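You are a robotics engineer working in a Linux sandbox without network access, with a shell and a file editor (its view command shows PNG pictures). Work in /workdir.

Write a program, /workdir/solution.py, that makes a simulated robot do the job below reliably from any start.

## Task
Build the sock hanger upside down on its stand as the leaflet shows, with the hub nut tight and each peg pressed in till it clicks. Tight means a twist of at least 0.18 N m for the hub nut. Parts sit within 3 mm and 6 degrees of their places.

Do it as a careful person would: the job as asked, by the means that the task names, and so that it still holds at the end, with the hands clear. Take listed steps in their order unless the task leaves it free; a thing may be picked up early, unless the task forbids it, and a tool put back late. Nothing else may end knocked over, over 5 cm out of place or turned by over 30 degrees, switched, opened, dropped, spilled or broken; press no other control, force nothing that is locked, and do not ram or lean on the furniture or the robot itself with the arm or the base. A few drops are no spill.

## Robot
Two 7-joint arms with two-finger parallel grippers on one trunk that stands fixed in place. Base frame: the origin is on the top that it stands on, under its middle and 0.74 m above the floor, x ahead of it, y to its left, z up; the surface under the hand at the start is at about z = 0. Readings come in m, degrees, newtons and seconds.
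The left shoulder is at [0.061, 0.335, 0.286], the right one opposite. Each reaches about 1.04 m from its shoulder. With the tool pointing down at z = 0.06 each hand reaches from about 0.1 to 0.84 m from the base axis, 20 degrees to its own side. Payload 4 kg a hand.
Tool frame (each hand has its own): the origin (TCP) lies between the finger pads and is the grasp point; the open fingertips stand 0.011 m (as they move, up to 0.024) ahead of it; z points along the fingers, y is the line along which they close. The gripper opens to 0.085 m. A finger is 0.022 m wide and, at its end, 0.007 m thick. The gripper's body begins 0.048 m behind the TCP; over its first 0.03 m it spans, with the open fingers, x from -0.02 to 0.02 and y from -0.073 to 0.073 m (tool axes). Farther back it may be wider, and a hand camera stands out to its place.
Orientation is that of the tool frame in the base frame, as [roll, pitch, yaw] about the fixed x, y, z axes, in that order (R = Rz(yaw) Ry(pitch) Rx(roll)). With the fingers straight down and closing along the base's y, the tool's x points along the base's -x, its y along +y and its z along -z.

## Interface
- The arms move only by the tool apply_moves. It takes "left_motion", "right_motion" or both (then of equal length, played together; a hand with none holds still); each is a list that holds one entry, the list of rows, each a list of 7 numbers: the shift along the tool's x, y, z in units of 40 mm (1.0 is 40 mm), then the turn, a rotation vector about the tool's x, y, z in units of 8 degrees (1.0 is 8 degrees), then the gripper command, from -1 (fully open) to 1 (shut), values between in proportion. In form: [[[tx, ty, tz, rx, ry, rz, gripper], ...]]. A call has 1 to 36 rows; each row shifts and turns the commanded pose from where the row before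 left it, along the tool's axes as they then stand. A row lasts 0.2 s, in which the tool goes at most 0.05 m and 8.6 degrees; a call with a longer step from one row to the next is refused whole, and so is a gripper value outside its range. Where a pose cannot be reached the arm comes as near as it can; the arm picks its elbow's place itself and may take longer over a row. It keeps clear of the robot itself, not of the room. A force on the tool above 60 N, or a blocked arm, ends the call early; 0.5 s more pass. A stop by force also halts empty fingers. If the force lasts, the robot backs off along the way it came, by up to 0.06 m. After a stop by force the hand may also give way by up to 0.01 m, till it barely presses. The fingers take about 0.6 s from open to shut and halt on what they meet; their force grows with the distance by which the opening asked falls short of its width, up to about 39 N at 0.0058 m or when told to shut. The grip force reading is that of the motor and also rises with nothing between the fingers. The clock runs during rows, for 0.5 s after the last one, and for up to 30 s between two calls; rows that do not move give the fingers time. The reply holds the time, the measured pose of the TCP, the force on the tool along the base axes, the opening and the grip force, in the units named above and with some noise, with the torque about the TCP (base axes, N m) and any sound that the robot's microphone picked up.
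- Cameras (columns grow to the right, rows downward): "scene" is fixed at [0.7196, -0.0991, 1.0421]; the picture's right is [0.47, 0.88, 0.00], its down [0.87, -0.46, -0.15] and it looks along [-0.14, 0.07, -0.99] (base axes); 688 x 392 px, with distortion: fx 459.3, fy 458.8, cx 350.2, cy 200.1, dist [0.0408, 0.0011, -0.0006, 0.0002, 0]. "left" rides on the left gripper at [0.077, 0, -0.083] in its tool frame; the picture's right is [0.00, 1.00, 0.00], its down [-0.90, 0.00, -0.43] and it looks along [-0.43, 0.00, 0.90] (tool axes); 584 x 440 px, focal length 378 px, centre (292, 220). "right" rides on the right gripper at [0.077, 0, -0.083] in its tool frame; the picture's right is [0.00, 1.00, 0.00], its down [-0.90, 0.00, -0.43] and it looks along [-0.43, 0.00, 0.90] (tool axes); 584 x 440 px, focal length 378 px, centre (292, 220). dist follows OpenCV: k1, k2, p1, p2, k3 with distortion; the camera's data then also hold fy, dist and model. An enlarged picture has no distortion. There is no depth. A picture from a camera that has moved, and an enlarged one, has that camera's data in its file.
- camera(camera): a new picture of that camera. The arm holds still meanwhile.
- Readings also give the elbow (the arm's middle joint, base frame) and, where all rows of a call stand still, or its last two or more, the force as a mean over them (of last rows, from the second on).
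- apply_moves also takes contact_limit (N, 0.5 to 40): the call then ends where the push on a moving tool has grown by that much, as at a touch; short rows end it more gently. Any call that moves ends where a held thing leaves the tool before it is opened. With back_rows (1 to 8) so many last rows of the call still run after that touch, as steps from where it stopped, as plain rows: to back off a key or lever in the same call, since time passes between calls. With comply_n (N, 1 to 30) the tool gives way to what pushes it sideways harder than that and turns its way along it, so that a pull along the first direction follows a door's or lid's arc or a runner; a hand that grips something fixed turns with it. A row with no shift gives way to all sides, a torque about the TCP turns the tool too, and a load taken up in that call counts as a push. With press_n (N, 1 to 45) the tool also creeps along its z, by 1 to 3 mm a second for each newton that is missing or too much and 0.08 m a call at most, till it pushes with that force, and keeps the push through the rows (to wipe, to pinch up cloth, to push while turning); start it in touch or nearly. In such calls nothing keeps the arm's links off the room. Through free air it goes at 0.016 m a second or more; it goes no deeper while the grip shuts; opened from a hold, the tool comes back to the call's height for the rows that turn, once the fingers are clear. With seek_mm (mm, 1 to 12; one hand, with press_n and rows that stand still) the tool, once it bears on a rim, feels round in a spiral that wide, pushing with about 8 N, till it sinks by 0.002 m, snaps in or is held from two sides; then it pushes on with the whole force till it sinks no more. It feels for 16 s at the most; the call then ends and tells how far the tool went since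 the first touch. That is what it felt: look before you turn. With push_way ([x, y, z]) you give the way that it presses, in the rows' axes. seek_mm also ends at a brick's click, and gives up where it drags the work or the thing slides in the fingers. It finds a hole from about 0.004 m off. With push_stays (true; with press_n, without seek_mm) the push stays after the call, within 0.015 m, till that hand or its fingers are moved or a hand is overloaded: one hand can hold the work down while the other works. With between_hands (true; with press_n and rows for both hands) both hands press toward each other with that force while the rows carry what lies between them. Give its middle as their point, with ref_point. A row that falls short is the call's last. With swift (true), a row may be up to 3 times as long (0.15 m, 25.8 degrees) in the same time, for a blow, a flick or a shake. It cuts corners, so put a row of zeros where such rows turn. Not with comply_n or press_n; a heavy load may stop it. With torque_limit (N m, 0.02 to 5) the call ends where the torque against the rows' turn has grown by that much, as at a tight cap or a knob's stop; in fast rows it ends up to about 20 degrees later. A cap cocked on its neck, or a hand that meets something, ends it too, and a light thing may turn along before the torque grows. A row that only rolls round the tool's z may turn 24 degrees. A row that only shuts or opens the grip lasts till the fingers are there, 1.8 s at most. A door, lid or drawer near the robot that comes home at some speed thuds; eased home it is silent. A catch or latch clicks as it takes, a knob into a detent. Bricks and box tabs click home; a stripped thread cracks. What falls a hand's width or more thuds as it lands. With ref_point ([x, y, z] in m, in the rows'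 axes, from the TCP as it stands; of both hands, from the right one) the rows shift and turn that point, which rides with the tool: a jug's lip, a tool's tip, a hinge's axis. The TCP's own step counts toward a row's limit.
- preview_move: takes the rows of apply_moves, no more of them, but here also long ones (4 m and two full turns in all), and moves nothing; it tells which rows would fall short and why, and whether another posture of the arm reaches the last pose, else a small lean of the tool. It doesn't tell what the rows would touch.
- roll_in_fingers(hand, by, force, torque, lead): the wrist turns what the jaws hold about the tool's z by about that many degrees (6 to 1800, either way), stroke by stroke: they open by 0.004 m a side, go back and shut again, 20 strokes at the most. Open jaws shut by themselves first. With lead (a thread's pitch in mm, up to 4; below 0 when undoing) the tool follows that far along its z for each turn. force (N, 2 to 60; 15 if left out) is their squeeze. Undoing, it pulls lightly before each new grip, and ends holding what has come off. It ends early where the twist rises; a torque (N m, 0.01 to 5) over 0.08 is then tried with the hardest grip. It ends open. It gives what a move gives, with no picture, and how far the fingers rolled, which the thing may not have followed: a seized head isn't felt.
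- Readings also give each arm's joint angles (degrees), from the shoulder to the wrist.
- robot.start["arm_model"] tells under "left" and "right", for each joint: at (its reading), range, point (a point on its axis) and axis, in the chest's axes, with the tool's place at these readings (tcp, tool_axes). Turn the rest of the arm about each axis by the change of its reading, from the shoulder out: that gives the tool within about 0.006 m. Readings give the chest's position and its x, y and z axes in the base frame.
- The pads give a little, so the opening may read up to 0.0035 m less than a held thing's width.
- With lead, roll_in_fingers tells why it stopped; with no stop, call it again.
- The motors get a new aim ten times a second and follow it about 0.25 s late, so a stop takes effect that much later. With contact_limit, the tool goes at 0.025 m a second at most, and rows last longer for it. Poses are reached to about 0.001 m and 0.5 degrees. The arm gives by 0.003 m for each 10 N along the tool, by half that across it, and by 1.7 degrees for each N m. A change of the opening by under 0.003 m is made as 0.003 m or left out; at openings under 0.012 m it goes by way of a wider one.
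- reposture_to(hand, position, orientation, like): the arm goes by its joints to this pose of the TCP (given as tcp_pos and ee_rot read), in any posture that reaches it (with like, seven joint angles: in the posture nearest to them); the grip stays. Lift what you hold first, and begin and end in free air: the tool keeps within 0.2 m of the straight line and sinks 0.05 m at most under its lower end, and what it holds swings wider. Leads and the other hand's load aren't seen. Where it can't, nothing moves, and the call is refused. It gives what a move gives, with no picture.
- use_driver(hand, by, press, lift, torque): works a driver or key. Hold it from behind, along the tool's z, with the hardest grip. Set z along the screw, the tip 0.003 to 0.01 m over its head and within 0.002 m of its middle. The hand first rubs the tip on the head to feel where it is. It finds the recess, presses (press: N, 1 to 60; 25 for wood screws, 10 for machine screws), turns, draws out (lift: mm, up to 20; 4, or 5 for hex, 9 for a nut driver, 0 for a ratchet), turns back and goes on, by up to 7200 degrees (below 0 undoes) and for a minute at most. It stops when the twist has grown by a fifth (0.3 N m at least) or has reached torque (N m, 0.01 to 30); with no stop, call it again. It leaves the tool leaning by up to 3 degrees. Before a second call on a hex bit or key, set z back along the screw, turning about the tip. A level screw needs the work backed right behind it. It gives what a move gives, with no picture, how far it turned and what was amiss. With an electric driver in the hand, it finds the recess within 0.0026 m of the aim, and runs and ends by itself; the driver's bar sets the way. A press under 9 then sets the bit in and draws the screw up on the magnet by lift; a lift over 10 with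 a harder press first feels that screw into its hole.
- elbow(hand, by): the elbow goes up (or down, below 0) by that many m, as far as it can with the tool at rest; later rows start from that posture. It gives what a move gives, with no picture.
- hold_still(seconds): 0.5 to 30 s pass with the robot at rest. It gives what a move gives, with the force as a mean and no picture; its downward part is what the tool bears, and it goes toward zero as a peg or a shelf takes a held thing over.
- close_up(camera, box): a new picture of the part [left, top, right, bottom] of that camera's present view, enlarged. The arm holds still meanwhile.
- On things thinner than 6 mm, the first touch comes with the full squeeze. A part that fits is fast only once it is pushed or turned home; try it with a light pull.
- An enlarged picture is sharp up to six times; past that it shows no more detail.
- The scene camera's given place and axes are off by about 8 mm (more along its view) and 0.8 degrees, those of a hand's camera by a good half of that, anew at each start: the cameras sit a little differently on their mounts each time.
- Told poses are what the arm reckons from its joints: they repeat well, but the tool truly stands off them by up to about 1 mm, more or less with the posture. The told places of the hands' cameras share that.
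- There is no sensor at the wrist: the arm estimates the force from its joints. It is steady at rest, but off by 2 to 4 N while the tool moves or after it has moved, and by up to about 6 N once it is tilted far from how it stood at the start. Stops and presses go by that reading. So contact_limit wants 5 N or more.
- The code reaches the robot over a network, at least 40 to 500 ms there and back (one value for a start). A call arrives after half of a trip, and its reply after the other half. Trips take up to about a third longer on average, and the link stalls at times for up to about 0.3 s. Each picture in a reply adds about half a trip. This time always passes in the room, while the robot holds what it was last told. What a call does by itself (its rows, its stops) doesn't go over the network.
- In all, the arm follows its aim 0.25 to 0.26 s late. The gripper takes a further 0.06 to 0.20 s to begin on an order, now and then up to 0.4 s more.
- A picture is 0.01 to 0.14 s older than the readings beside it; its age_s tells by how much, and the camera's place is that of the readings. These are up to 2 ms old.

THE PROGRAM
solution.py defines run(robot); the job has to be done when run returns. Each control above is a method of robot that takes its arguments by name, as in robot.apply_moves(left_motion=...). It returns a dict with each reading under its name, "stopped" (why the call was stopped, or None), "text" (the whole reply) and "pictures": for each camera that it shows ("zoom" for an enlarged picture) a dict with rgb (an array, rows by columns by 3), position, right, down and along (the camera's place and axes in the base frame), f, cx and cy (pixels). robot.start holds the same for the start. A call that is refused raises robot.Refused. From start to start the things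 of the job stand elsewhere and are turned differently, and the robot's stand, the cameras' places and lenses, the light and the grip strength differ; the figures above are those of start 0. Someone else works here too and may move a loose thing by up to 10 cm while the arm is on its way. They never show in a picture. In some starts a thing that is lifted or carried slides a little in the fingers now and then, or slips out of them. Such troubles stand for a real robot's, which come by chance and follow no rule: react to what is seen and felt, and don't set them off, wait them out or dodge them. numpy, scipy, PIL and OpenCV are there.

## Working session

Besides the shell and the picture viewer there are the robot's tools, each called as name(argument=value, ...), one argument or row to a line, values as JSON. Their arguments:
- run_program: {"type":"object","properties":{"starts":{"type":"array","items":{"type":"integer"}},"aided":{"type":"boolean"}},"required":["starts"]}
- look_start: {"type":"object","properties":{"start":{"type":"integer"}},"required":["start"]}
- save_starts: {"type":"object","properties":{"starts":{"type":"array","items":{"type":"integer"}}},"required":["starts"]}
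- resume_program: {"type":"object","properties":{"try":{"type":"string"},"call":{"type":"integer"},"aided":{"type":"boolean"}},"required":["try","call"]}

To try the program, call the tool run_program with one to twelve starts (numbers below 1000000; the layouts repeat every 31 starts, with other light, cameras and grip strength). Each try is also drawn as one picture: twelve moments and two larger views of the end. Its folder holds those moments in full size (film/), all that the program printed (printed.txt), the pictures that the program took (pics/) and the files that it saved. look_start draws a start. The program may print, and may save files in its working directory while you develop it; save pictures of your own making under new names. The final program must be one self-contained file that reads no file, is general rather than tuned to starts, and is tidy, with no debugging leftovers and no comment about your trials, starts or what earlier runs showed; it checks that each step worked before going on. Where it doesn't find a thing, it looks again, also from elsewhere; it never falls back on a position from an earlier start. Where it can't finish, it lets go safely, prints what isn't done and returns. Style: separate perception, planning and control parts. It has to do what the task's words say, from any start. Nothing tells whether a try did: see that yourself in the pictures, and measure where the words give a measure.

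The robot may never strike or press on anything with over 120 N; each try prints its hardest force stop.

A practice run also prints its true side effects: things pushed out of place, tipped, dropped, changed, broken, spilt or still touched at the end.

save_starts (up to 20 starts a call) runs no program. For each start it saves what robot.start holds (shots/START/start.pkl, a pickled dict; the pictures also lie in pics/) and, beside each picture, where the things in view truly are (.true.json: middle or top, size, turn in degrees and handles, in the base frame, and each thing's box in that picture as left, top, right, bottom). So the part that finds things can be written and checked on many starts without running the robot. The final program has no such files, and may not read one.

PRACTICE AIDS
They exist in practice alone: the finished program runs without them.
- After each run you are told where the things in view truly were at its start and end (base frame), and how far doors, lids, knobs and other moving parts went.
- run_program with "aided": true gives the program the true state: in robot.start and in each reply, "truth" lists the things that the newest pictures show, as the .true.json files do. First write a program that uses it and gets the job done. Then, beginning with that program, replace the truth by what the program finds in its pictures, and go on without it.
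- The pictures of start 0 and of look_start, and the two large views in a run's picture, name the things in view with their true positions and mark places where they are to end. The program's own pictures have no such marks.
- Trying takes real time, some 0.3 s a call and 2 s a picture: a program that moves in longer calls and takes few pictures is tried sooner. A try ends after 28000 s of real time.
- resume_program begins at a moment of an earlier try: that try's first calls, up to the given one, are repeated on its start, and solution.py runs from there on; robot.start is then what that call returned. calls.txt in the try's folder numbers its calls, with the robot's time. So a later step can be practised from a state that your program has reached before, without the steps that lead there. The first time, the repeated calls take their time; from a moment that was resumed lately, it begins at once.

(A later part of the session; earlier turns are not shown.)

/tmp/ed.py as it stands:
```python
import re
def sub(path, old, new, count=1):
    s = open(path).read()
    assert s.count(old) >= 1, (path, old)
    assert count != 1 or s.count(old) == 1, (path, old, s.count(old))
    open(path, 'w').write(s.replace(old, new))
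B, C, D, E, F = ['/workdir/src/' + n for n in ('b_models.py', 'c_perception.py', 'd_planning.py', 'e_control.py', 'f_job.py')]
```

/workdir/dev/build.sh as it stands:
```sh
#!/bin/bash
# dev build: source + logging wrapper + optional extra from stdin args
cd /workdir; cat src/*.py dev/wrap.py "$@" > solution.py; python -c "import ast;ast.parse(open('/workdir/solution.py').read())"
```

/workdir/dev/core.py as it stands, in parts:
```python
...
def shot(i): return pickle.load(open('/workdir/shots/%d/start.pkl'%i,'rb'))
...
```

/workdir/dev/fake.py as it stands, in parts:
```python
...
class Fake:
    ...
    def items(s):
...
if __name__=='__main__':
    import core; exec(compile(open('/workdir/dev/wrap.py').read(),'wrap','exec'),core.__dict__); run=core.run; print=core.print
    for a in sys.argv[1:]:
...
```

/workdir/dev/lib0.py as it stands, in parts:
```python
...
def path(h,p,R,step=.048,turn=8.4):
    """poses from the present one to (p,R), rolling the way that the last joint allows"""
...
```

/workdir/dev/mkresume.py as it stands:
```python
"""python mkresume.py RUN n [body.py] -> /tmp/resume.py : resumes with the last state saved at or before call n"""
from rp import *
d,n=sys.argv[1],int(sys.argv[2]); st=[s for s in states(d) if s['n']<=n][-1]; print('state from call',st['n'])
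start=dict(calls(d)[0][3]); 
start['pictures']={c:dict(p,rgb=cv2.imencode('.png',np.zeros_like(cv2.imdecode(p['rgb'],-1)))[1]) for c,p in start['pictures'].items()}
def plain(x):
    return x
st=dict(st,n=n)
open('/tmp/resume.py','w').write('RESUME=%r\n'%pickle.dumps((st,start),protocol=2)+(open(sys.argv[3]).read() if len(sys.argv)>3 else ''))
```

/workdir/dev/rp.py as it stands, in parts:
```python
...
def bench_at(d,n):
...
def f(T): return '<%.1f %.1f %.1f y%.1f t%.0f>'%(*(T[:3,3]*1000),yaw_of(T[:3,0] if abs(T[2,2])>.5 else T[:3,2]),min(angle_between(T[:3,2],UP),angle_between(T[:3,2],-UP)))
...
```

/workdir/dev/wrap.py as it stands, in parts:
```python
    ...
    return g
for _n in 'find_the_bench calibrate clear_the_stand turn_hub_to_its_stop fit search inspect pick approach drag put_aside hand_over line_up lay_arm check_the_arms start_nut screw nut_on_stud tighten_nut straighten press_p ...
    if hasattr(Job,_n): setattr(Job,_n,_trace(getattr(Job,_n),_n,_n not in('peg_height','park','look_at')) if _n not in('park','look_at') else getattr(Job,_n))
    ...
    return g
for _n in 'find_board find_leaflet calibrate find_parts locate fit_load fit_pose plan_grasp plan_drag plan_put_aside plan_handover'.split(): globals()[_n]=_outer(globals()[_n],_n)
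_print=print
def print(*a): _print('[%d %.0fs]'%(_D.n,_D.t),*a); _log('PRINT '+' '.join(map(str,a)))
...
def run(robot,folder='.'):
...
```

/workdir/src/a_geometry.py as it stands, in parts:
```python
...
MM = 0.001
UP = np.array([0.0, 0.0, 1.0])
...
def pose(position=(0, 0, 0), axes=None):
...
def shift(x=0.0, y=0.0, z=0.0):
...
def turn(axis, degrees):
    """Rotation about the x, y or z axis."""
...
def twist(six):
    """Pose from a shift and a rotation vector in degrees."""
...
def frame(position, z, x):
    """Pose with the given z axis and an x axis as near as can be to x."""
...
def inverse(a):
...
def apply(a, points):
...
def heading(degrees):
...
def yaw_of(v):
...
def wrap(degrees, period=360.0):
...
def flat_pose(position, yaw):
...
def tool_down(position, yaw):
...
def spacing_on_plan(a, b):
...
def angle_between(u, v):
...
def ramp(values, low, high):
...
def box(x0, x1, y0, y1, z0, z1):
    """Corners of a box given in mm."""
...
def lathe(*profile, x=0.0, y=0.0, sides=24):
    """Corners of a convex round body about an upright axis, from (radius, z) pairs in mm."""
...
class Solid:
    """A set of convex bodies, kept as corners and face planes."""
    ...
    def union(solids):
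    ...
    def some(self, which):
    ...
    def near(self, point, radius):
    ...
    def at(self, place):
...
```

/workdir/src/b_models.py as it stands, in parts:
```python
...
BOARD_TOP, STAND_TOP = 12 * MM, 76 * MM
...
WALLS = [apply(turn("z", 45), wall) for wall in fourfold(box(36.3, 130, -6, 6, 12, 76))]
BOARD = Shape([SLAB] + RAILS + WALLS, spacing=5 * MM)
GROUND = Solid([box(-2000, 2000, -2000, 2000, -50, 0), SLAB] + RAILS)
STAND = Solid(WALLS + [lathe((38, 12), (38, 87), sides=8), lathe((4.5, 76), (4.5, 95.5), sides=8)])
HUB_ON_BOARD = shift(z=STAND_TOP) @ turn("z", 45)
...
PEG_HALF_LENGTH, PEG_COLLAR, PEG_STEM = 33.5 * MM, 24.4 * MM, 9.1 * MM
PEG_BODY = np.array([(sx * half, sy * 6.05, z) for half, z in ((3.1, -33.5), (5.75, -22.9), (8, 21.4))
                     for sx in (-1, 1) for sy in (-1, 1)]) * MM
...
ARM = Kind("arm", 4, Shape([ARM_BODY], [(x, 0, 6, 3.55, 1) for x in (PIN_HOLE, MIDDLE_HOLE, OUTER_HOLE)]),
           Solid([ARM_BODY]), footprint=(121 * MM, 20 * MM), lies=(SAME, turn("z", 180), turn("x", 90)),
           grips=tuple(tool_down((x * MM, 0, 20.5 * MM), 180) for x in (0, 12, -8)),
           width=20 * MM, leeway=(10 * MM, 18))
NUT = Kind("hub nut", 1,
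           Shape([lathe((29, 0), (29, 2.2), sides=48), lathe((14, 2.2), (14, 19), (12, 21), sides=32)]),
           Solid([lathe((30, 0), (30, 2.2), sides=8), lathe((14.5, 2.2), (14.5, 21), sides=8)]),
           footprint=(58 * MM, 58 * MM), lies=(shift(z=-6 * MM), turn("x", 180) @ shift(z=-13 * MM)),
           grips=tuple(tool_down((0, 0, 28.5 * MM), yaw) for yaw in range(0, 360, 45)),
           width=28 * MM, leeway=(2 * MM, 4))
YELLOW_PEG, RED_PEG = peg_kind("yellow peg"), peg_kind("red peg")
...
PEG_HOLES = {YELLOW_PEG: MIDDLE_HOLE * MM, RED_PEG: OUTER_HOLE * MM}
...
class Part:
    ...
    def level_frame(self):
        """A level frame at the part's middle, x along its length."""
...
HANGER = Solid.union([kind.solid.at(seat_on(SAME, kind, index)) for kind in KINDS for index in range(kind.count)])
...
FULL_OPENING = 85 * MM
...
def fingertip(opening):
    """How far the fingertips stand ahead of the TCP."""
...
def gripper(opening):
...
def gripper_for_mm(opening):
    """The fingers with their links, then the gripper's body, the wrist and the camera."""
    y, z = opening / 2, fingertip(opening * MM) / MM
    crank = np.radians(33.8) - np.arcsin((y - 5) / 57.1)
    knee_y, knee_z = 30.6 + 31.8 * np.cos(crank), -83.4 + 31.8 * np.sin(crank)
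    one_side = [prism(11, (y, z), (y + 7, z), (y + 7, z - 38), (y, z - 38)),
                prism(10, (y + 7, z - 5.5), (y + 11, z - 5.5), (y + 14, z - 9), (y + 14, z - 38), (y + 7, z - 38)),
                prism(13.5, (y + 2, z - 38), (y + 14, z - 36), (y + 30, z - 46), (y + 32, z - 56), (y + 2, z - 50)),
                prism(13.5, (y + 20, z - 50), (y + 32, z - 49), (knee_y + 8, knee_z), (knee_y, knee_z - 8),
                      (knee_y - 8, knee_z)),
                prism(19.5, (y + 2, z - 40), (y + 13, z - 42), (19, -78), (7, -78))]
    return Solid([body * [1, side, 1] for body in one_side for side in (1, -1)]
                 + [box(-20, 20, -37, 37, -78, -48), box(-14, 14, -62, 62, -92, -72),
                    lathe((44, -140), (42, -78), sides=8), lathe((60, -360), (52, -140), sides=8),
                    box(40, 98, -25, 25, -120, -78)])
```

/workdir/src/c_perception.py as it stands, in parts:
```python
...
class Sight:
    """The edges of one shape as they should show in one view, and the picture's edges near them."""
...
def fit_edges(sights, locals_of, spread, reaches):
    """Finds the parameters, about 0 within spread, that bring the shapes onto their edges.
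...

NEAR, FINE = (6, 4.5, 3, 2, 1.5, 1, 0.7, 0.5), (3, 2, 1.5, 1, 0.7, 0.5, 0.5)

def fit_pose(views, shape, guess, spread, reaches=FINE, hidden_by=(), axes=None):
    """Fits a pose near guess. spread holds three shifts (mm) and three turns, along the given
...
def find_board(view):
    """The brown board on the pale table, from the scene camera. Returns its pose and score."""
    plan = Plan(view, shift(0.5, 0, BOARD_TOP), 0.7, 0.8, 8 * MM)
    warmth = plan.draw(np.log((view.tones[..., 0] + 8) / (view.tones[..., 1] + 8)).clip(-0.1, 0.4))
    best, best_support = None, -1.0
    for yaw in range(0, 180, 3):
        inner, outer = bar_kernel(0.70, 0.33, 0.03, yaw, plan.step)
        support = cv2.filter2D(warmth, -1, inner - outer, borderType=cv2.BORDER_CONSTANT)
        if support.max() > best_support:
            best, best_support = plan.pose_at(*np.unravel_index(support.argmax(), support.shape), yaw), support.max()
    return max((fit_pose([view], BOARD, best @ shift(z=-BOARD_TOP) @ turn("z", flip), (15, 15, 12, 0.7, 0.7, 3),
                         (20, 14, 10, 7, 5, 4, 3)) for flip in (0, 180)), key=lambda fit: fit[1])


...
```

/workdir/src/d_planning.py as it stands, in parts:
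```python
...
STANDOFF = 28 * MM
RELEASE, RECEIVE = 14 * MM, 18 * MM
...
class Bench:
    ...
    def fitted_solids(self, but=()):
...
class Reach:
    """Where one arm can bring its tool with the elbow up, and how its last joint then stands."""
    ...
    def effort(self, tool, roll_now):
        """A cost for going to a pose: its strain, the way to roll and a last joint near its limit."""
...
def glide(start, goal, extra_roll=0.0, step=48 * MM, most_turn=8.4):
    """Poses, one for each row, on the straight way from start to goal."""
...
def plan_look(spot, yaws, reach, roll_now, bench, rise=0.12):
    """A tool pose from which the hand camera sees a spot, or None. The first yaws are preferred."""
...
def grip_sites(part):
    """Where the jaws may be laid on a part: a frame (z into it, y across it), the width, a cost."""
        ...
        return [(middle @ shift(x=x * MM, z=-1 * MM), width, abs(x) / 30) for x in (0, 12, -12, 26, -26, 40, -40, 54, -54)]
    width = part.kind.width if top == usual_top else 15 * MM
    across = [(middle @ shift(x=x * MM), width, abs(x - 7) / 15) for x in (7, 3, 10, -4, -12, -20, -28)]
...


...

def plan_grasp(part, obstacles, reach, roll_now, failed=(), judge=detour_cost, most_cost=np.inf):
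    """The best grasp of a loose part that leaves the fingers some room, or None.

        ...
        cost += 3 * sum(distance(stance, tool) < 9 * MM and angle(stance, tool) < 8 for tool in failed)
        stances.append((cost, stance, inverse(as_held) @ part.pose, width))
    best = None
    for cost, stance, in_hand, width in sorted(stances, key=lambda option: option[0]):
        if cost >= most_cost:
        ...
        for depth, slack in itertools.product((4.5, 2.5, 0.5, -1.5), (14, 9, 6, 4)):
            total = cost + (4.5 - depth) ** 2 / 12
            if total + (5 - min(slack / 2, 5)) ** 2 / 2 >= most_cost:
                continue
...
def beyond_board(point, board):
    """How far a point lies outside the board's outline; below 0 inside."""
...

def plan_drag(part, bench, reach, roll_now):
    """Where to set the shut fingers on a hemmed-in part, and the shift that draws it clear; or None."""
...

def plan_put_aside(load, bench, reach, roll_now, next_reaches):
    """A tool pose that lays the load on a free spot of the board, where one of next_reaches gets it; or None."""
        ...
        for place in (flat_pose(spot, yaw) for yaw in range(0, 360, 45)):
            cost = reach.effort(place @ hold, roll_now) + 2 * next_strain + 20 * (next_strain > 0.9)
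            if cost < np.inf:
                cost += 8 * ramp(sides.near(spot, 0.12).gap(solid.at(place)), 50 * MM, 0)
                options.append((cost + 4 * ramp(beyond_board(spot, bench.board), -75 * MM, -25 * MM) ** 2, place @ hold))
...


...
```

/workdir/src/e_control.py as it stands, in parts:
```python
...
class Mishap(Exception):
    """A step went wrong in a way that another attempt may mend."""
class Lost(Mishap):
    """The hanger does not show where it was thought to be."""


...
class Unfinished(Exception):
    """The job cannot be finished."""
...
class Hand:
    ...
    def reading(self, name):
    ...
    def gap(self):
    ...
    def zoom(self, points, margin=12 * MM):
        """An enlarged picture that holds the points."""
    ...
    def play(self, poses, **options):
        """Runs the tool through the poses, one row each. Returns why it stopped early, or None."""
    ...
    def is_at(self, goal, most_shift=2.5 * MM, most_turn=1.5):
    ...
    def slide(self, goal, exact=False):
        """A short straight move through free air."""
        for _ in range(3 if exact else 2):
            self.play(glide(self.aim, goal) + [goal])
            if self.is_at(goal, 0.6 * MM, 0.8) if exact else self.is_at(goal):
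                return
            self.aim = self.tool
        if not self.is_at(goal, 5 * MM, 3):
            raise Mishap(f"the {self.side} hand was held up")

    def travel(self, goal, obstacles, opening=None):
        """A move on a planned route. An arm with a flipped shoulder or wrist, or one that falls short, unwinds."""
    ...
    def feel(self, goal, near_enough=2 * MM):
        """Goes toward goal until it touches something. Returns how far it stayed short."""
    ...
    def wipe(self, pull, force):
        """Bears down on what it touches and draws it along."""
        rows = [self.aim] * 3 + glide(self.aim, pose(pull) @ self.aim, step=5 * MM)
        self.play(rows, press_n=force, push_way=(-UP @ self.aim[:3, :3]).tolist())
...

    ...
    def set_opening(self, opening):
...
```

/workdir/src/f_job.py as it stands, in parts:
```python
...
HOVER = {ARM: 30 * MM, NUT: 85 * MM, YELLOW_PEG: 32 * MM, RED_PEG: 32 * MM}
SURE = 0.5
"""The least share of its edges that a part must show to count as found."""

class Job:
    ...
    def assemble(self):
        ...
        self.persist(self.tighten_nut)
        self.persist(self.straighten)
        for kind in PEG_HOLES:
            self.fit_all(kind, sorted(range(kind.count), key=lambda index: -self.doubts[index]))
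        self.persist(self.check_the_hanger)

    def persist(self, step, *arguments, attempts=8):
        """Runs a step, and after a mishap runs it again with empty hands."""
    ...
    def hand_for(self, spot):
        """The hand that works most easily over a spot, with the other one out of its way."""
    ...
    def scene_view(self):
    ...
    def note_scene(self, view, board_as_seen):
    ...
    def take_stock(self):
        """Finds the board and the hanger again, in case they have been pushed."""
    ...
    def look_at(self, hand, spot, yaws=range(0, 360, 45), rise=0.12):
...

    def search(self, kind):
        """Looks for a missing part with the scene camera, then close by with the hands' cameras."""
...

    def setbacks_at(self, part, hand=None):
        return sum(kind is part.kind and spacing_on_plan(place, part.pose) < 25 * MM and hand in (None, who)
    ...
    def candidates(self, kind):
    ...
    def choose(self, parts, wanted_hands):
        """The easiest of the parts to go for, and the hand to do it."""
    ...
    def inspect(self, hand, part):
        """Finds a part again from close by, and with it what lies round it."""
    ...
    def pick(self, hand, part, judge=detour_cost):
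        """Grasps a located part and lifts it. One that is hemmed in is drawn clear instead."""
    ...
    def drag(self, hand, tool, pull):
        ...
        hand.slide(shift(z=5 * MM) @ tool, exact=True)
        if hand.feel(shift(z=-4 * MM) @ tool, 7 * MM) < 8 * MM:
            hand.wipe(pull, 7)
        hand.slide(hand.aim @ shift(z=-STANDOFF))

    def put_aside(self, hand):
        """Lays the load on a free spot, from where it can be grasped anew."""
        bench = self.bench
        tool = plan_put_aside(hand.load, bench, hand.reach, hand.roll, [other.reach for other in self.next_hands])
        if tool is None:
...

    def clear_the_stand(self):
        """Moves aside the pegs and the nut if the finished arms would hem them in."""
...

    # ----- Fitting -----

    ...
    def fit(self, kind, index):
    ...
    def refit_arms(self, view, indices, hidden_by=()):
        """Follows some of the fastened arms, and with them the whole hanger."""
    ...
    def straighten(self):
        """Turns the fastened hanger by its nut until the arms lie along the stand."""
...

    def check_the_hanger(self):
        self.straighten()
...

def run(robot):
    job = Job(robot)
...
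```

```bash
cd /workdir; cp -r src /tmp/src_before_ctx; cat > /tmp/e1.py <<'EOF'
exec(open('/tmp/ed.py').read())
sub(B,'''STAND = Solid(WALLS + [lathe((38, 12), (38, 87), sides=8), lathe((4.5, 76), (4.5, 95.5), sides=8)])''',
'''STAND = Solid(WALLS + [lathe((radius, low), (radius, high), sides=8)
                       for radius, low, high in ((12, 12, 68), (38, 68, 87), (4.5, 76, 95.5))])''')
sub(B,'''                 + [box(-20, 20, -37, 37, -78, -48), box(-14, 14, -62, 62, -92, -72),
                    lathe((44, -140), (42, -78), sides=8), lathe((60, -360), (52, -140), sides=8),
                    box(40, 98, -25, 25, -120, -78)])''',
'''                 + [box(-20, 20, -37, 37, -98, -48), box(-14, 14, -62, 62, -92, -72),
                    lathe((43, -140), (43, -94), sides=8), box(-56, -30, -21, 21, -121, -81),
                    lathe((60, -360), (46, -140), sides=8), box(35, 86, -47, 47, -165, -140),
                    box(40, 98, -25, 25, -120, -78)])''')
sub(B,'''PEG_BODY = np.array(''','''PEG_WEDGE = 15 * MM  # across its sloping faces
PEG_BODY = np.array(''')
sub(E,'''        """A short straight move through free air."""
        for _ in range(3 if exact else 2):
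            self.play(glide(self.aim, goal) + [goal])
            if self.is_at(goal, 0.6 * MM, 0.8) if exact else self.is_at(goal):
                return
            self.aim = self.tool
        if not self.is_at(goal, 5 * MM, 3):
            raise Mishap(f"the {self.side} hand was held up")
''','''        """A short straight move through free air. A hand that meets something goes back."""
        start = self.aim
        for _ in range(3 if exact else 2):
            self.play(glide(self.aim, goal) + [goal])
            if self.is_at(goal, 0.6 * MM, 0.8) if exact else self.is_at(goal):
                return
            if not self.is_at(goal, 1.5 * MM) and np.linalg.norm(self.reading("ft_force")) > 10:
                self.play(glide(self.aim, start) + [start])
                raise Lost(f"the {self.side} hand was held up")
            self.aim = self.tool
        if not self.is_at(goal, 5 * MM, 3):
            raise Mishap(f"the {self.side} hand cannot get to its place")
''')
sub(E,'''    """The hanger does not show where it was thought to be."""''','''    """The hanger may no longer be where it was thought to be."""''')
sub(D,'''    width = part.kind.width if top == usual_top else 15 * MM''','''    width = part.kind.width if top == usual_top else PEG_WEDGE''')
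sub(D,'''        stances.append((cost, stance, inverse(as_held) @ part.pose, width))
    best = None
    for cost, stance, in_hand, width in sorted(stances, key=lambda option: option[0]):''','''        stances.append((cost, stance, inverse(as_held) @ part.pose, width, lean))
    best = None
    for cost, stance, in_hand, width, lean in sorted(stances, key=lambda option: option[0]):''')
sub(D,'''            total = cost + (4.5 - depth) ** 2 / 12
''','''            total = cost + shallowness(width, depth, lean)
''')
sub(D,'''def plan_grasp(part,''','''def shallowness(width, depth, lean):
    """A cost for fingertips that pass a part's middle by only depth (mm). A peg's sloping faces need a deep hold."""
    if width == PEG_WEDGE:
        return 0.3 * (4.5 - depth + width / MM / 2 * np.sin(np.radians(abs(lean)))) ** 2
    return (4.5 - depth) ** 2 / 12


def plan_grasp(part,''')
sub(D,'''def plan_put_aside(load, bench, reach, roll_now, next_reaches):''','''def plan_put_aside(load, here, bench, reach, roll_now, next_reaches):''')
sub(D,'''            cost = reach.effort(place @ hold, roll_now) + 2 * next_strain + 20 * (next_strain > 0.9)
''','''            cost = reach.effort(place @ hold, roll_now) + 2 * next_strain + 20 * (next_strain > 0.9)
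            cost += 20 * spacing_on_plan(place, here)
''')
sub(F,'''        tool = plan_put_aside(hand.load, bench, hand.reach, hand.roll, [other.reach for other in self.next_hands])''',
'''        next_reaches = [other.reach for other in self.next_hands]
        tool = plan_put_aside(hand.load, hand.aim, bench, hand.reach, hand.roll, next_reaches)''')
EOF
python /tmp/e1.py; grep -n "drag\|wipe" runs/019_start*/trace.txt | head -40; cat /tmp/ev.py | head -40
```

```text
runs/019_start0/trace.txt:64: 32   57.5   plan_drag -> (<426.9 -79.5 51.2 y-60.0 t45>, [-0.043, -0.025, 0.0])
runs/019_start0/trace.txt:65: 32   57.5   drag (left, <426.9 -79.5 51.2 y-60.0 t45>, [-0.043, -0.025, 0.0])
runs/019_start0/trace.txt:72: 37   70.1    wipe -> None
runs/019_start1/trace.txt:1306:510  979.4   plan_drag -> (<488.0 69.5 55.5 y60.0 t30>, [0.015, 0.026, 0.0])
runs/019_start1/trace.txt:1307:510  979.4   drag (left, <488.0 69.5 55.5 y60.0 t30>, [0.015, 0.026, 0.0])
runs/019_start1/trace.txt:1315:516  993.2    wipe -> None
runs/019_start1/trace.txt:1329:520  998.1   plan_drag -> (<488.5 68.5 56.5 y60.0 t30>, [0.015, 0.026, 0.0])
runs/019_start1/trace.txt:1330:520  998.1   drag (left, <488.5 68.5 56.5 y60.0 t30>, [0.015, 0.026, 0.0])
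runs/019_start1/trace.txt:1337:525 1012.5    wipe -> None
runs/019_start1/trace.txt:1416:559 1060.7   plan_drag -> (<488.0 68.0 55.5 y60.0 t30>, [0.015, 0.026, 0.0])
runs/019_start1/trace.txt:1417:559 1060.7   drag (left, <488.0 68.0 55.5 y60.0 t30>, [0.015, 0.026, 0.0])
runs/019_start1/trace.txt:1425:565 1074.5    wipe -> None
runs/019_start1/trace.txt:1440:570 1081.8   plan_drag -> (<483.8 69.4 52.4 y30.0 t30>, [0.015, 0.026, 0.0])
runs/019_start1/trace.txt:1441:570 1081.8   drag (right, <483.8 69.4 52.4 y30.0 t30>, [0.015, 0.026, 0.0])
runs/019_start1/trace.txt:1479:587 1121.4   plan_drag -> None
runs/019_start1/trace.txt:1553:620 1194.7   plan_drag -> (<495.0 60.7 53.3 y30.0 t30>, [0.013, 0.048, 0.0])
runs/019_start1/trace.txt:1554:620 1194.7   drag (right, <495.0 60.7 53.3 y30.0 t30>, [0.013, 0.048, 0.0])
runs/019_start1/trace.txt:1560:624 1210.7    wipe -> None
runs/019_start2/trace.txt:190: 60  124.1   plan_drag -> None
runs/019_start5/trace.txt:90: 38   63.2   plan_drag -> None
runs/019_start9/trace.txt:91: 39   66.1   plan_drag -> None
import sys,re; sys.path.insert(0,'/workdir/dev')
from rp import *
import core
new=locate
ns=dict(core.__dict__); src=open('/tmp/c_old.py').read(); exec(src[src.index('def locate('):src.index('def fit_load(')],ns); old=ns['locate']
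rows=[]
for d in sys.argv[1:]:
    C=calls(d); start=int(d.split('start')[1]); TR=truth(start)
    for n in sorted(C):
        if C[n][1]=='camera' and C[n][2]['camera']!='scene' and n+1 in C and C[n+1][1]=='close_up' and n>25:
            b,st=bench_at(d,n); side=C[n][2]['camera']; b.board=st['hands'][side=='right'][3]
            vs=[view_at(C,n,st),view_at(C,n+1,st)]
            for r in find_parts(vs[0],b.board,[EASEL.at(b.leaflet)],b.fitted.values()):
                if not vs[1].contains(vs[1].project(r.solid().corners.reshape(-1,3))).all(): continue
                name={ARM:'arm',NUT:'nut'}.get(r.kind,'peg')
                t=min((t for t in TR if name in t['name']),key=lambda t:np.linalg.norm(t['centre'][:2]-r.pose[:2,3]))
                if np.linalg.norm(t['centre'][:2]-r.pose[:2,3])>.02: continue
                out=[]
                for L in (old,new):
                    t0=time.time(); p=L(vs,r,b.fixed(),[STAND.at(b.board)]+b.fitted_solids())
                    c=apply(p.pose,(0,0,.0105) if r.kind is NUT else (0,0,0))
                    out+=[np.linalg.norm(c[:2]-t['centre'][:2])*1e3,(c[2]-b.board[2,3]-t['centre'][2])*1e3,p.score,time.time()-t0]
                rows.append(out)
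                if max(out[0],out[4])>3 or max(abs(out[1]),abs(out[5]))>2.5 or out[6]<.6: print(d,n,r.kind.name,t['centre'],t.get('tilt'),np.round(out,2),f(p.pose),flush=True)
rows=np.array(rows); print(len(rows),'median',np.median(abs(rows),0),'p90',np.percentile(abs(rows),90,axis=0))
```

```bash
cd /workdir; cat > /tmp/e2.py <<'EOF'
exec(open('/tmp/ed.py').read())
s=open(D).read()
a=s.index('def plan_drag('); b=s.index('def plan_put_aside(')
new='''def clearing_pulls(part, bench):
    """Level shifts that the fixed things allow a part, those that leave it freest first."""
    middle, solid = part.pose[:3, 3], part.solid()
    fixed, obstacles = bench.fixed().near(middle, 0.25), bench.obstacles(but=part).near(middle, 0.25)
    sides = obstacles.some(obstacles.corners[..., 2].max(axis=1) > solid.corners[..., 2].min() + 5 * MM)
    snug = min(fixed.gap(solid.at(shift(z=3 * MM))), 0.0) - 0.5 * MM
    pulls = []
    for yaw, length in itertools.product(range(0, 360, 15), (14, 30, 50, 75, 100)):
        pull = bench.board[:3, :3] @ heading(yaw) * length * MM
        outside = beyond_board(middle + pull, bench.board)
        if (outside < max(22 * MM, beyond_board(middle, bench.board)) and all(
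                fixed.gap(solid.at(pose(pull * share + 3 * MM * UP))) > snug for share in (0.15, 0.3, 0.5, 0.75, 1))):
            freedom = min(sides.gap(solid.at(pose(pull))), 50 * MM) / MM
            pulls.append((length / 8 - freedom + 25 * ramp(outside, -25 * MM, 10 * MM), pull))
    return [pull for _, pull in sorted(pulls, key=lambda option: option[0])]


def finger_rests(part, board, reach, roll_now):
    """Yields tool poses in which the shut fingers rest on top of a part, the easiest first."""
    level, solid, fingers = part.level_frame(), part.solid(), gripper(0).some(slice(2))
    options = []
    for side, lean, roll in itertools.product(range(0, 360, 45), (0, 15, 30, 45), range(0, 360, 45)):
        tool = flat_pose(level[:3, 3] + 30 * MM * UP, yaw_of(board[:3, 0]) + side) @ turn("y", lean)
        tool = tool @ tool_down((0, 0, fingertip(0)), roll)
        cost = reach.effort(tool, roll_now) + lean / 10
        if cost < np.inf and (lean or not side):
            lowest_edge = -np.sign(tool[2, :2].round(3)) * (11 * MM, 7 * MM)
            options += [(cost + 6 * abs(along) + 2 * (1 - share),
                         pose(level[:3, 0] * along * part.kind.footprint[0]) @ tool @ shift(*-share * lowest_edge))
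                        for along in (0, 0.17, -0.17, 0.33, -0.33) for share in ((1, 0, -0.6) if lean else (1,))]
    for _, tool in sorted(options, key=lambda option: option[0]):
        for _ in range(4):
            tool = shift(z=-solid.gap(fingers.at(tool))) @ tool
        if solid.gap(fingers.at(shift(z=-3 * MM) @ tool)) < -2 * MM:
            yield tool


def plan_drag(part, bench, reach, roll_now):
    """Where to set the shut fingers on a hemmed-in part, and the shift that draws it clear; or None."""
    fixed = bench.fixed().near(part.pose[:3, 3], 0.35)

    def is_clear(*tools):
        return all(fixed.gap(gripper(0).at(tool)) > 2.5 * MM for tool in tools)

    tools = list(itertools.islice((tool for tool in finger_rests(part, bench.board, reach, roll_now)
                                   if is_clear(tool, shift(z=5 * MM) @ tool, tool @ shift(z=-STANDOFF))), 40))
    return next(((tool, pull) for pull in clearing_pulls(part, bench)[:24] for tool in tools
                 if is_clear(*(pose(pull * share) @ tool for share in (1, 0.6, 0.3, 0.1)))), None)


'''
open(D,'w').write(s[:a]+new+s[b:])
EOF
python /tmp/e2.py
cat > /tmp/cov.py <<'EOF'
import sys; sys.path.insert(0,'/workdir/dev')
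from rp import *
S=shot(1); R=[Reach(S,s) for s in('left','right')]
b,st=bench_at('019_start5',10**6); print([ (k[0].name,k[1]) for k in b.fitted]); b.loose=[]
rng=np.random.default_rng(int(sys.argv[1])); mode=sys.argv[2]
if mode=='arms': b.fitted={k:v for k,v in b.fitted.items() if k[0] not in PEG_HOLES}
if mode=='bare': b.fitted={}
fx=b.fixed(); n=0; res=[]
while n<int(sys.argv[3]):
    k=YELLOW_PEG
    if n%2:
        w=rng.integers(4)*90+45; sgn=rng.choice([-1,1])
        L=b.board@turn('z',w)@flat_pose((rng.uniform(.04,.12),sgn*rng.uniform(.0145,.019),.0195),rng.normal()*4)
    else: L=b.board@flat_pose((*rng.uniform(-.1,.1,2),.0195),rng.uniform(0,360))
    p=Part(k,L@k.lies[rng.integers(4)])
    if STAND.at(b.board).gap(p.solid())<0: continue
    n+=1; b.loose=[p]; t0=time.time()
    g=[plan_grasp(p,b.obstacles(but=p),r,0.,(),lambda l:0.,19) for r in R]; t1=time.time()
    c=min([x.cost for x in g if x]+[99]); out=''
    if c>10:
        d=[plan_drag(p,b,r,0.) for r in R]; out=' '.join('%s %s'%(f(inverse(b.board)@x[0]),np.round(x[1]@b.board[:3,:3]*1000)[:2]) if x else 'None' for x in d)
        res.append((c<99,any(d)))
    print(f(inverse(b.board)@L),'%.1f'%c,'t %.1f %.1f'%(t1-t0,time.time()-t1),out,flush=True)
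print('hard',len(res),'stuck',sum(not a and not b for a,b in res))
EOF
python /tmp/cov.py 0 full 24
```

```text
[('arm', 0), ('arm', 1), ('arm', 2), ('arm', 3), ('hub nut', 0), ('yellow peg', 0), ('yellow peg', 1), ('yellow peg', 2), ('yellow peg', 3), ('red peg', 0), ('red peg', 1), ('red peg', 2), ('red peg', 3)]
<-23.3 99.4 19.5 y-6.9 t0> 6.3 t 0.8 0.0 
<-77.5 52.6 19.5 y134.2 t0> 11.8 t 1.1 5.6 <-104.0 58.0 50.9 y-130.9 t30> [-43. -25.] <-90.2 40.0 49.4 y-135.0 t30> [-43. -25.]
<-2.8 77.9 19.5 y-23.7 t0> 7.5 t 1.0 0.0 
<-58.6 34.3 19.5 y138.1 t0> 99.0 t 1.0 6.1 <-62.5 19.2 54.9 y-130.9 t30> [-75.   0.] <-70.9 22.1 49.7 y135.0 t45> [-75.   0.]
<-21.7 78.1 19.5 y81.8 t0> 4.6 t 0.5 0.0 
<-88.1 -62.6 19.5 y-139.8 t0> 12.4 t 0.9 4.2 <-96.8 -54.0 53.8 y135.0 t30> [-35.  35.] <-107.0 -60.9 55.0 y-49.1 t30> [-35.  35.]
<-9.9 59.3 19.5 y83.0 t0> 4.5 t 0.4 0.0 
<-55.4 -77.2 19.5 y-129.7 t0> 99.0 t 0.8 5.0 <-44.2 -88.4 50.8 y-135.0 t30> [ 25. -43.] None
<-27.0 -78.9 19.5 y-133.5 t0> 99.0 t 0.8 4.3 <-24.1 -77.7 53.1 y-94.1 t30> [ -0. -50.] <-22.5 -83.4 52.4 y-45.0 t15> [ -0. -50.]
<70.4 -94.1 19.5 y-42.7 t0> 8.2 t 0.9 0.0 
<24.0 99.0 19.5 y-18.4 t0> 1.7 t 0.2 0.0 
<-68.4 44.5 19.5 y132.5 t0> 18.8 t 1.0 5.7 None <-81.0 31.8 49.8 y-135.0 t30> [-75.   0.]
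<-77.0 45.8 19.5 y-26.1 t0> 99.0 t 1.0 4.7 <-96.7 56.5 54.1 y-130.9 t30> [-43. -25.] <-96.7 56.5 54.1 y-130.9 t30> [-43. -25.]
<-16.1 -42.1 19.5 y-136.7 t0> 99.0 t 0.9 5.2 None None
<-70.2 94.5 19.5 y-39.6 t0> 8.6 t 1.1 0.0 
<-66.4 44.4 19.5 y137.0 t0> 99.0 t 1.1 6.6 None <-79.1 31.8 50.5 y-135.0 t30> [-43. -25.]
<-46.8 7.8 19.5 y159.4 t0> 99.0 t 1.0 5.2 <-67.2 16.7 52.0 y-130.9 t30> [-75.   0.] <-56.3 7.8 50.7 y180.0 t45> [-75.   0.]
<18.0 43.2 19.5 y36.0 t0> 99.0 t 1.0 6.8 <1.7 53.3 53.3 y90.0 t45> [ 0. 14.] <1.7 53.3 53.3 y90.0 t45> [ 0. 14.]
<43.8 -96.8 19.5 y-87.1 t0> 5.3 t 0.6 0.0 
<39.3 66.0 19.5 y48.4 t0> 99.0 t 1.1 6.9 <37.1 82.7 52.7 y135.0 t30> [-13.  48.] None
<-75.1 -42.3 19.5 y-149.0 t0> 99.0 t 1.0 4.5 <-88.3 -43.3 53.7 y-135.0 t30> [-43.  25.] <-88.3 -43.3 53.7 y-135.0 t30> [-43.  25.]
<86.1 -62.1 19.5 y-43.9 t0> 12.1 t 1.0 5.0 <105.0 -60.4 53.6 y-130.9 t30> [13. 48.] <97.3 -50.8 50.7 y-45.0 t30> [13. 48.]
<-26.1 10.5 19.5 y-146.2 t0> 99.0 t 1.0 5.9 None <-52.3 -0.7 53.9 y180.0 t45> [-87. -50.]
<64.4 -38.1 19.5 y-43.5 t0> 99.0 t 1.1 6.0 <87.1 -39.8 54.0 y-54.7 t45> [21. 21.] <73.1 -29.4 49.7 y-45.0 t45> [21. 21.]
hard 16 stuck 1
```

```bash
cd /workdir; cat > /tmp/e3.py <<'EOF'
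exec(open('/tmp/ed.py').read())
sub(F,'''        if hand.feel(shift(z=-4 * MM) @ tool, 7 * MM) < 8 * MM:
            hand.wipe(pull, 7)
''','''        if 1.5 * MM < hand.feel(shift(z=-9 * MM) @ tool, 12 * MM) < 13 * MM:
            hand.wipe(pull, 9)
''')
sub(E,'''rows = [self.aim] * 3 + glide(self.aim, pose(pull)''','''rows = [self.aim] * 7 + glide(self.aim, pose(pull)''')
s=open(F).read()
a=s.index('    def search(self, kind):'); b=s.index('    def setbacks_at(')
s=s[:a]+'''    def look_over(self, x, y, yaws, rise):
        """Looks at a place on the board, if the hand nearest to it can."""
        bench = self.bench
        spot, yaws = apply(bench.board, (x, y, BOARD_TOP)), np.add(yaws, yaw_of(bench.board[:3, 0]))
        hand = self.hand_for(spot)
        if plan_look(spot, yaws, hand.reach, hand.roll, bench, rise) is not None:
            self.look_at(hand, spot, yaws, rise)

    def search(self, kind):
        """Looks for a missing part with the scene camera, then close by with the hands' cameras."""
        bench = self.bench
        for rise in (0.16, 0.22, 0.12):
            self.take_stock()
            view = self.scene_view()
            self.note_scene(view, fit_pose([view], BOARD, bench.board, (15, 15, 12, 0.7, 0.7, 1), FAR)[0])
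            for lookout in BAYS + OPEN_GROUND:
                if self.candidates(kind):
                    return
                self.look_over(*lookout, rise)
            self.setbacks.clear()
        if not self.candidates(kind):
            raise Unfinished(f"no loose {kind.name} was found")

'''+s[b:]
a=s.index('    def clear_the_stand(self):'); b=s.index('    # ----- Fitting -----')
s=s[:a]+'''    def is_hemmed_in(self, part, most_cost):
        """Whether the finished hanger would leave no easy grasp of a part."""
        obstacles = Solid.union([self.bench.fixed(), HANGER.at(self.bench.board @ HUB_ON_BOARD)])
        return not any(plan_grasp(part, obstacles, hand.reach, 0.0, most_cost=most_cost) for hand in self.hands)

    def may_be_hemmed_in(self, part):
        ways = (Part(part.kind, part.level_frame() @ turn("z", end) @ part.kind.lies[0]) for end in (0, 180))
        return spacing_on_plan(part.pose, self.bench.hub) < 0.19 and any(self.is_hemmed_in(way, 3.5) for way in ways)

    def clear_the_stand(self):
        """Moves aside the pegs and the nut that lie close to the stand or hidden between its walls."""
        passed, unseen_bays = [], list(BAYS)
        self.next_hands = self.hands
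        while True:
            fresh = [part for kind in (NUT, *PEG_HOLES) for part in self.candidates(kind)
                     if all(spacing_on_plan(part.pose, place) > 12 * MM for place in passed)]
            doubtful = [part for part in fresh if self.may_be_hemmed_in(part)]
            passed += [part.pose for part in fresh if part not in doubtful]
            if doubtful:
                hand, part = self.choose(doubtful, self.hands)
                part = self.inspect(hand, part)
                if self.is_hemmed_in(part, 5.0):
                    self.pick(hand, part, lambda load: 0.0)
                    self.put_aside(hand)
                    part = self.bench.loose[-1]
                passed.append(part.pose)
            elif unseen_bays:
                self.look_over(*unseen_bays.pop(), 0.16)
            else:
                return

'''+s[b:]
a=s.index('    def check_the_hanger(self):'); b=s.index('def run(robot):')
s=s[:a]+'''    def set_upright(self, hand, peg, seat):
        """Shuts the jaws across the top of a leaning peg, so that they bring it over its hole."""
        astray = apply(inverse(seat) @ peg.pose, (0, 0, -PEG_HALF_LENGTH))
        across = np.abs(astray[:2]).argmax()
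        astray[across], opening = 0.0, peg.kind.width + RELEASE + 2 * abs(astray[across])
        spot = apply(seat, (*astray[:2], 8 * MM - PEG_HALF_LENGTH - fingertip(peg.kind.width)))
        tool = min((frame(spot, -UP, way * seat[:3, 1 - across]) for way in (1, -1)),
                   key=lambda tool: hand.reach.effort(tool, hand.roll))
        hand.travel(shift(z=STANDOFF) @ tool, self.bench.obstacles(), opening)
        hand.slide(shift(z=14 * MM) @ tool, exact=True)
        if hand.feel(tool) < 3 * MM:
            hand.set_opening(0)
            hand.set_opening(opening)
        hand.slide(shift(z=STANDOFF) @ tool)

    def true_up_pegs(self, index):
        """Looks at an arm's pegs and rights one that leans. Returns whether they needed nothing."""
        bench = self.bench
        middle = bench.fitted[ARM, index].pose @ shift(x=20 * MM)
        hand = self.hand_for(middle[:3, 3])
        tools = [middle @ tool_down((0, 0, 0.11), yaw) for yaw in (90, -90)]
        hand.travel(min(tools, key=lambda tool: hand.reach.effort(tool, hand.roll)), bench.obstacles(), FULL_OPENING)
        view = hand.zoom(apply(middle, box(-60, 60, -15, 15, 0, 65)))
        self.refit_arms(view, [index])
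        for kind in PEG_HOLES:
            seat = bench.seat(kind, index)
            peg = fit_standing_peg(view, kind, seat, bench.fitted_solids([bench.fitted[kind, index]]))
            if peg.score < 0.4:
                bench.loose.append(bench.fitted.pop((kind, index)))
                return False
            if angle_between(peg.pose[:3, 2], -UP) > MOST_LEAN:
                self.set_upright(hand, peg, seat)
                return False
        return True

    def check_the_hanger(self):
        self.straighten()
        for index in range(ARM.count):
            for _ in range(6):
                if self.true_up_pegs(index):
                    break


'''+s[b:]
s=s.replace('''SURE = 0.5
''','''MOST_LEAN = 2.5
# Where to look for a part: places on the board, and the yaws that the tool may have there.
BAYS = [(*50 * MM * heading(yaw)[:2], [yaw]) for yaw in range(0, 360, 90)]
OPEN_GROUND = [(x, y, range(0, 360, 45)) for x in (0, -0.24, -0.4, 0.24, 0.4) for y in (-0.13, 0.13)]
SURE = 0.5
''')
s=s.replace('''        self.persist(self.straighten)
        for kind in PEG_HOLES:''','''        self.persist(self.straighten)
        self.persist(self.clear_the_stand, attempts=14)
        for kind in PEG_HOLES:''')
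open(F,'w').write(s)
sub(C,'''NEAR, FINE = (6, 4.5, 3, 2, 1.5, 1, 0.7, 0.5), (3, 2, 1.5, 1, 0.7, 0.5, 0.5)''',
 '''FAR, NEAR, FINE = (20, 14, 10, 7, 5, 4, 3), (6, 4.5, 3, 2, 1.5, 1, 0.7, 0.5), (3, 2, 1.5, 1, 0.7, 0.5, 0.5)''')
sub(C,'''    return max((fit_pose([view], BOARD, best @ shift(z=-BOARD_TOP) @ turn("z", flip), (15, 15, 12, 0.7, 0.7, 3),
                         (20, 14, 10, 7, 5, 4, 3)) for flip in (0, 180)), key=lambda fit: fit[1])''',
'''    return max((fit_pose([view], BOARD, best @ shift(z=-BOARD_TOP) @ turn("z", flip), (15, 15, 12, 0.7, 0.7, 3), FAR)
                for flip in (0, 180)), key=lambda fit: fit[1])''')
open(C,'a').write('''

def fit_standing_peg(view, kind, seat, hidden_by):
    """A peg that stands in its hole, in which it may have turned and may lean."""
    foot = seat @ shift(z=PEG_COLLAR + PEG_STEM / 2)
    sight, rest = Sight(view, kind.shape, hidden_by), inverse(foot) @ seat
    best = Part(kind, seat, -1.0)
    for count, lean in enumerate(sorted(itertools.product(range(-20, 21, 5), repeat=2), key=np.linalg.norm)):
        leaning = foot @ twist([0, 0, 0, *lean, 0])
        local = inverse(view.pose) @ leaning
        x, score = fit_edges([sight], lambda values: [local @ twist(values) @ rest],
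                             [0.4 * MM, 0.4 * MM, 0.6 * MM, 3, 3, 6], NEAR[1:])
        if score > best.score:
            best = Part(kind, leaning @ twist(x) @ rest, score)
        if count >= 4 and best.score > 0.7:
            break
    return best
''')
sub('/workdir/dev/wrap.py',"grip_arm draw_peg_out'","grip_arm draw_peg_out true_up_pegs set_upright look_over'")
sub('/workdir/dev/wrap.py',"fit_load fit_pose","fit_load fit_standing_peg fit_pose")
EOF
python /tmp/e3.py; grep -n "STATE\|PRINT" runs/019_start9/trace.txt | tail -6;  grep -n "STATE\|PRINT" runs/019_start1/trace.txt | tail -6; grep -c REFUSED runs/019_start{1,9,2}/trace.txt; tail -3 runs/019_start9/calls.txt
```

```text
1016:460  789.4 PRINT Fitted red peg 3 of 4.
1017:460  789.4 STATE saved
1080:489  830.5 PRINT Fitted red peg 4 of 4.
1081:489  830.5 STATE saved
1101:493  833.9  PRINT The yellow peg 4 could not be confirmed in the last picture.
1108:495  837.8 PRINT The sock hanger is built.
1525:606 1165.8 PRINT Trying again: the fingers missed the red peg.
1563:626 1212.8 PRINT Trying again: the red peg had to be drawn clear first.
1640:663 1273.1 PRINT Fitted red peg 4 of 4.
1641:663 1273.1 STATE saved
1675:677 1288.7  PRINT The yellow peg 1 could not be confirmed in the last picture.
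1685:679 1293.2 PRINT The sock hanger is built.
runs/019_start1/trace.txt:0
runs/019_start9/trace.txt:0
runs/019_start2/trace.txt:0
493 833.9 s camera
494 836.9 s apply_moves
495 837.8 s apply_moves
```

```bash
cd /workdir/dev; cat > /tmp/body.py <<'EOF'
def _rest(self):
    self.persist(self.check_the_hanger)
EOF
python mkresume.py 019_start1 663 /tmp/body.py && ./build.sh /tmp/resume.py
```

```text
state from call 663
```

resume_program(
  try="019_start1",
  call=663,
)

```text
start 1: the program ran to its end; ended at 1542 s after 153 calls; force stops 0; side effects: none; picture: runs/021_start1/film.png
truly, at the start (base frame, m): hanger arm middle [0.613, -0.28, 0.018], turned -45.0 degrees; hanger arm middle [0.541, -0.194, 0.018], turned -174.0 degrees; hanger arm middle [0.487, -0.315, 0.018], turned 85.0 degrees; hanger arm middle [0.349, -0.192, 0.018], turned -79.0 degrees; swivel peg middle [0.654, 0.303, 0.019], turned -166.0 degrees; swivel peg middle [0.525, 0.213, 0.019], turned 2.0 degrees; swivel peg middle [0.625, -0.067, 0.019], turned -111.0 degrees; swivel peg middle [0.539, 0.068, 0.019], turned 19.0 degrees; swivel peg middle [0.436, 0.116, 0.019], turned -23.0 degrees; swivel peg middle [0.427, 0.31, 0.019], turned -116.0 degrees; swivel peg middle [0.541, 0.139, 0.019], turned -11.0 degrees; swivel peg middle [0.305, 0.272, 0.007], turned -56.0 degrees; hub nut middle [0.681, 0.15, 0.019], turned 6.0 degrees; sock hanger leaflet middle [0.206, -0.04, 0.133], turned 88.0 degrees; hanger hub middle [0.505, -0.01, 0.055], turned 135.0 degrees; hanger work board middle [0.505, -0.01, 0.038], turned 90.0 degrees
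truly, at the end (base frame, m): hanger arm middle [0.453, -0.06, 0.082], turned -136.0 degrees; hanger arm middle [0.455, 0.04, 0.082], turned 135.0 degrees; hanger arm middle [0.555, -0.062, 0.082], turned -45.0 degrees; hanger arm middle [0.556, 0.039, 0.082], turned 44.0 degrees; swivel peg middle [0.553, 0.037, 0.113], turned -136.0 degrees; swivel peg middle [0.422, 0.073, 0.113], turned 134.0 degrees; swivel peg middle [0.456, -0.058, 0.113], turned -135.0 degrees; swivel peg middle [0.589, 0.072, 0.113], turned 44.0 degrees; swivel peg middle [0.457, 0.037, 0.115], turned 136.0 degrees; swivel peg middle [0.588, -0.095, 0.113], turned 135.0 degrees; swivel peg middle [0.553, -0.059, 0.113], turned 134.0 degrees; swivel peg middle [0.42, -0.092, 0.113], turned -136.0 degrees; hub nut middle [0.505, -0.011, 0.098], turned -96.0 degrees
calls 816, t 1542, cpu 56
```

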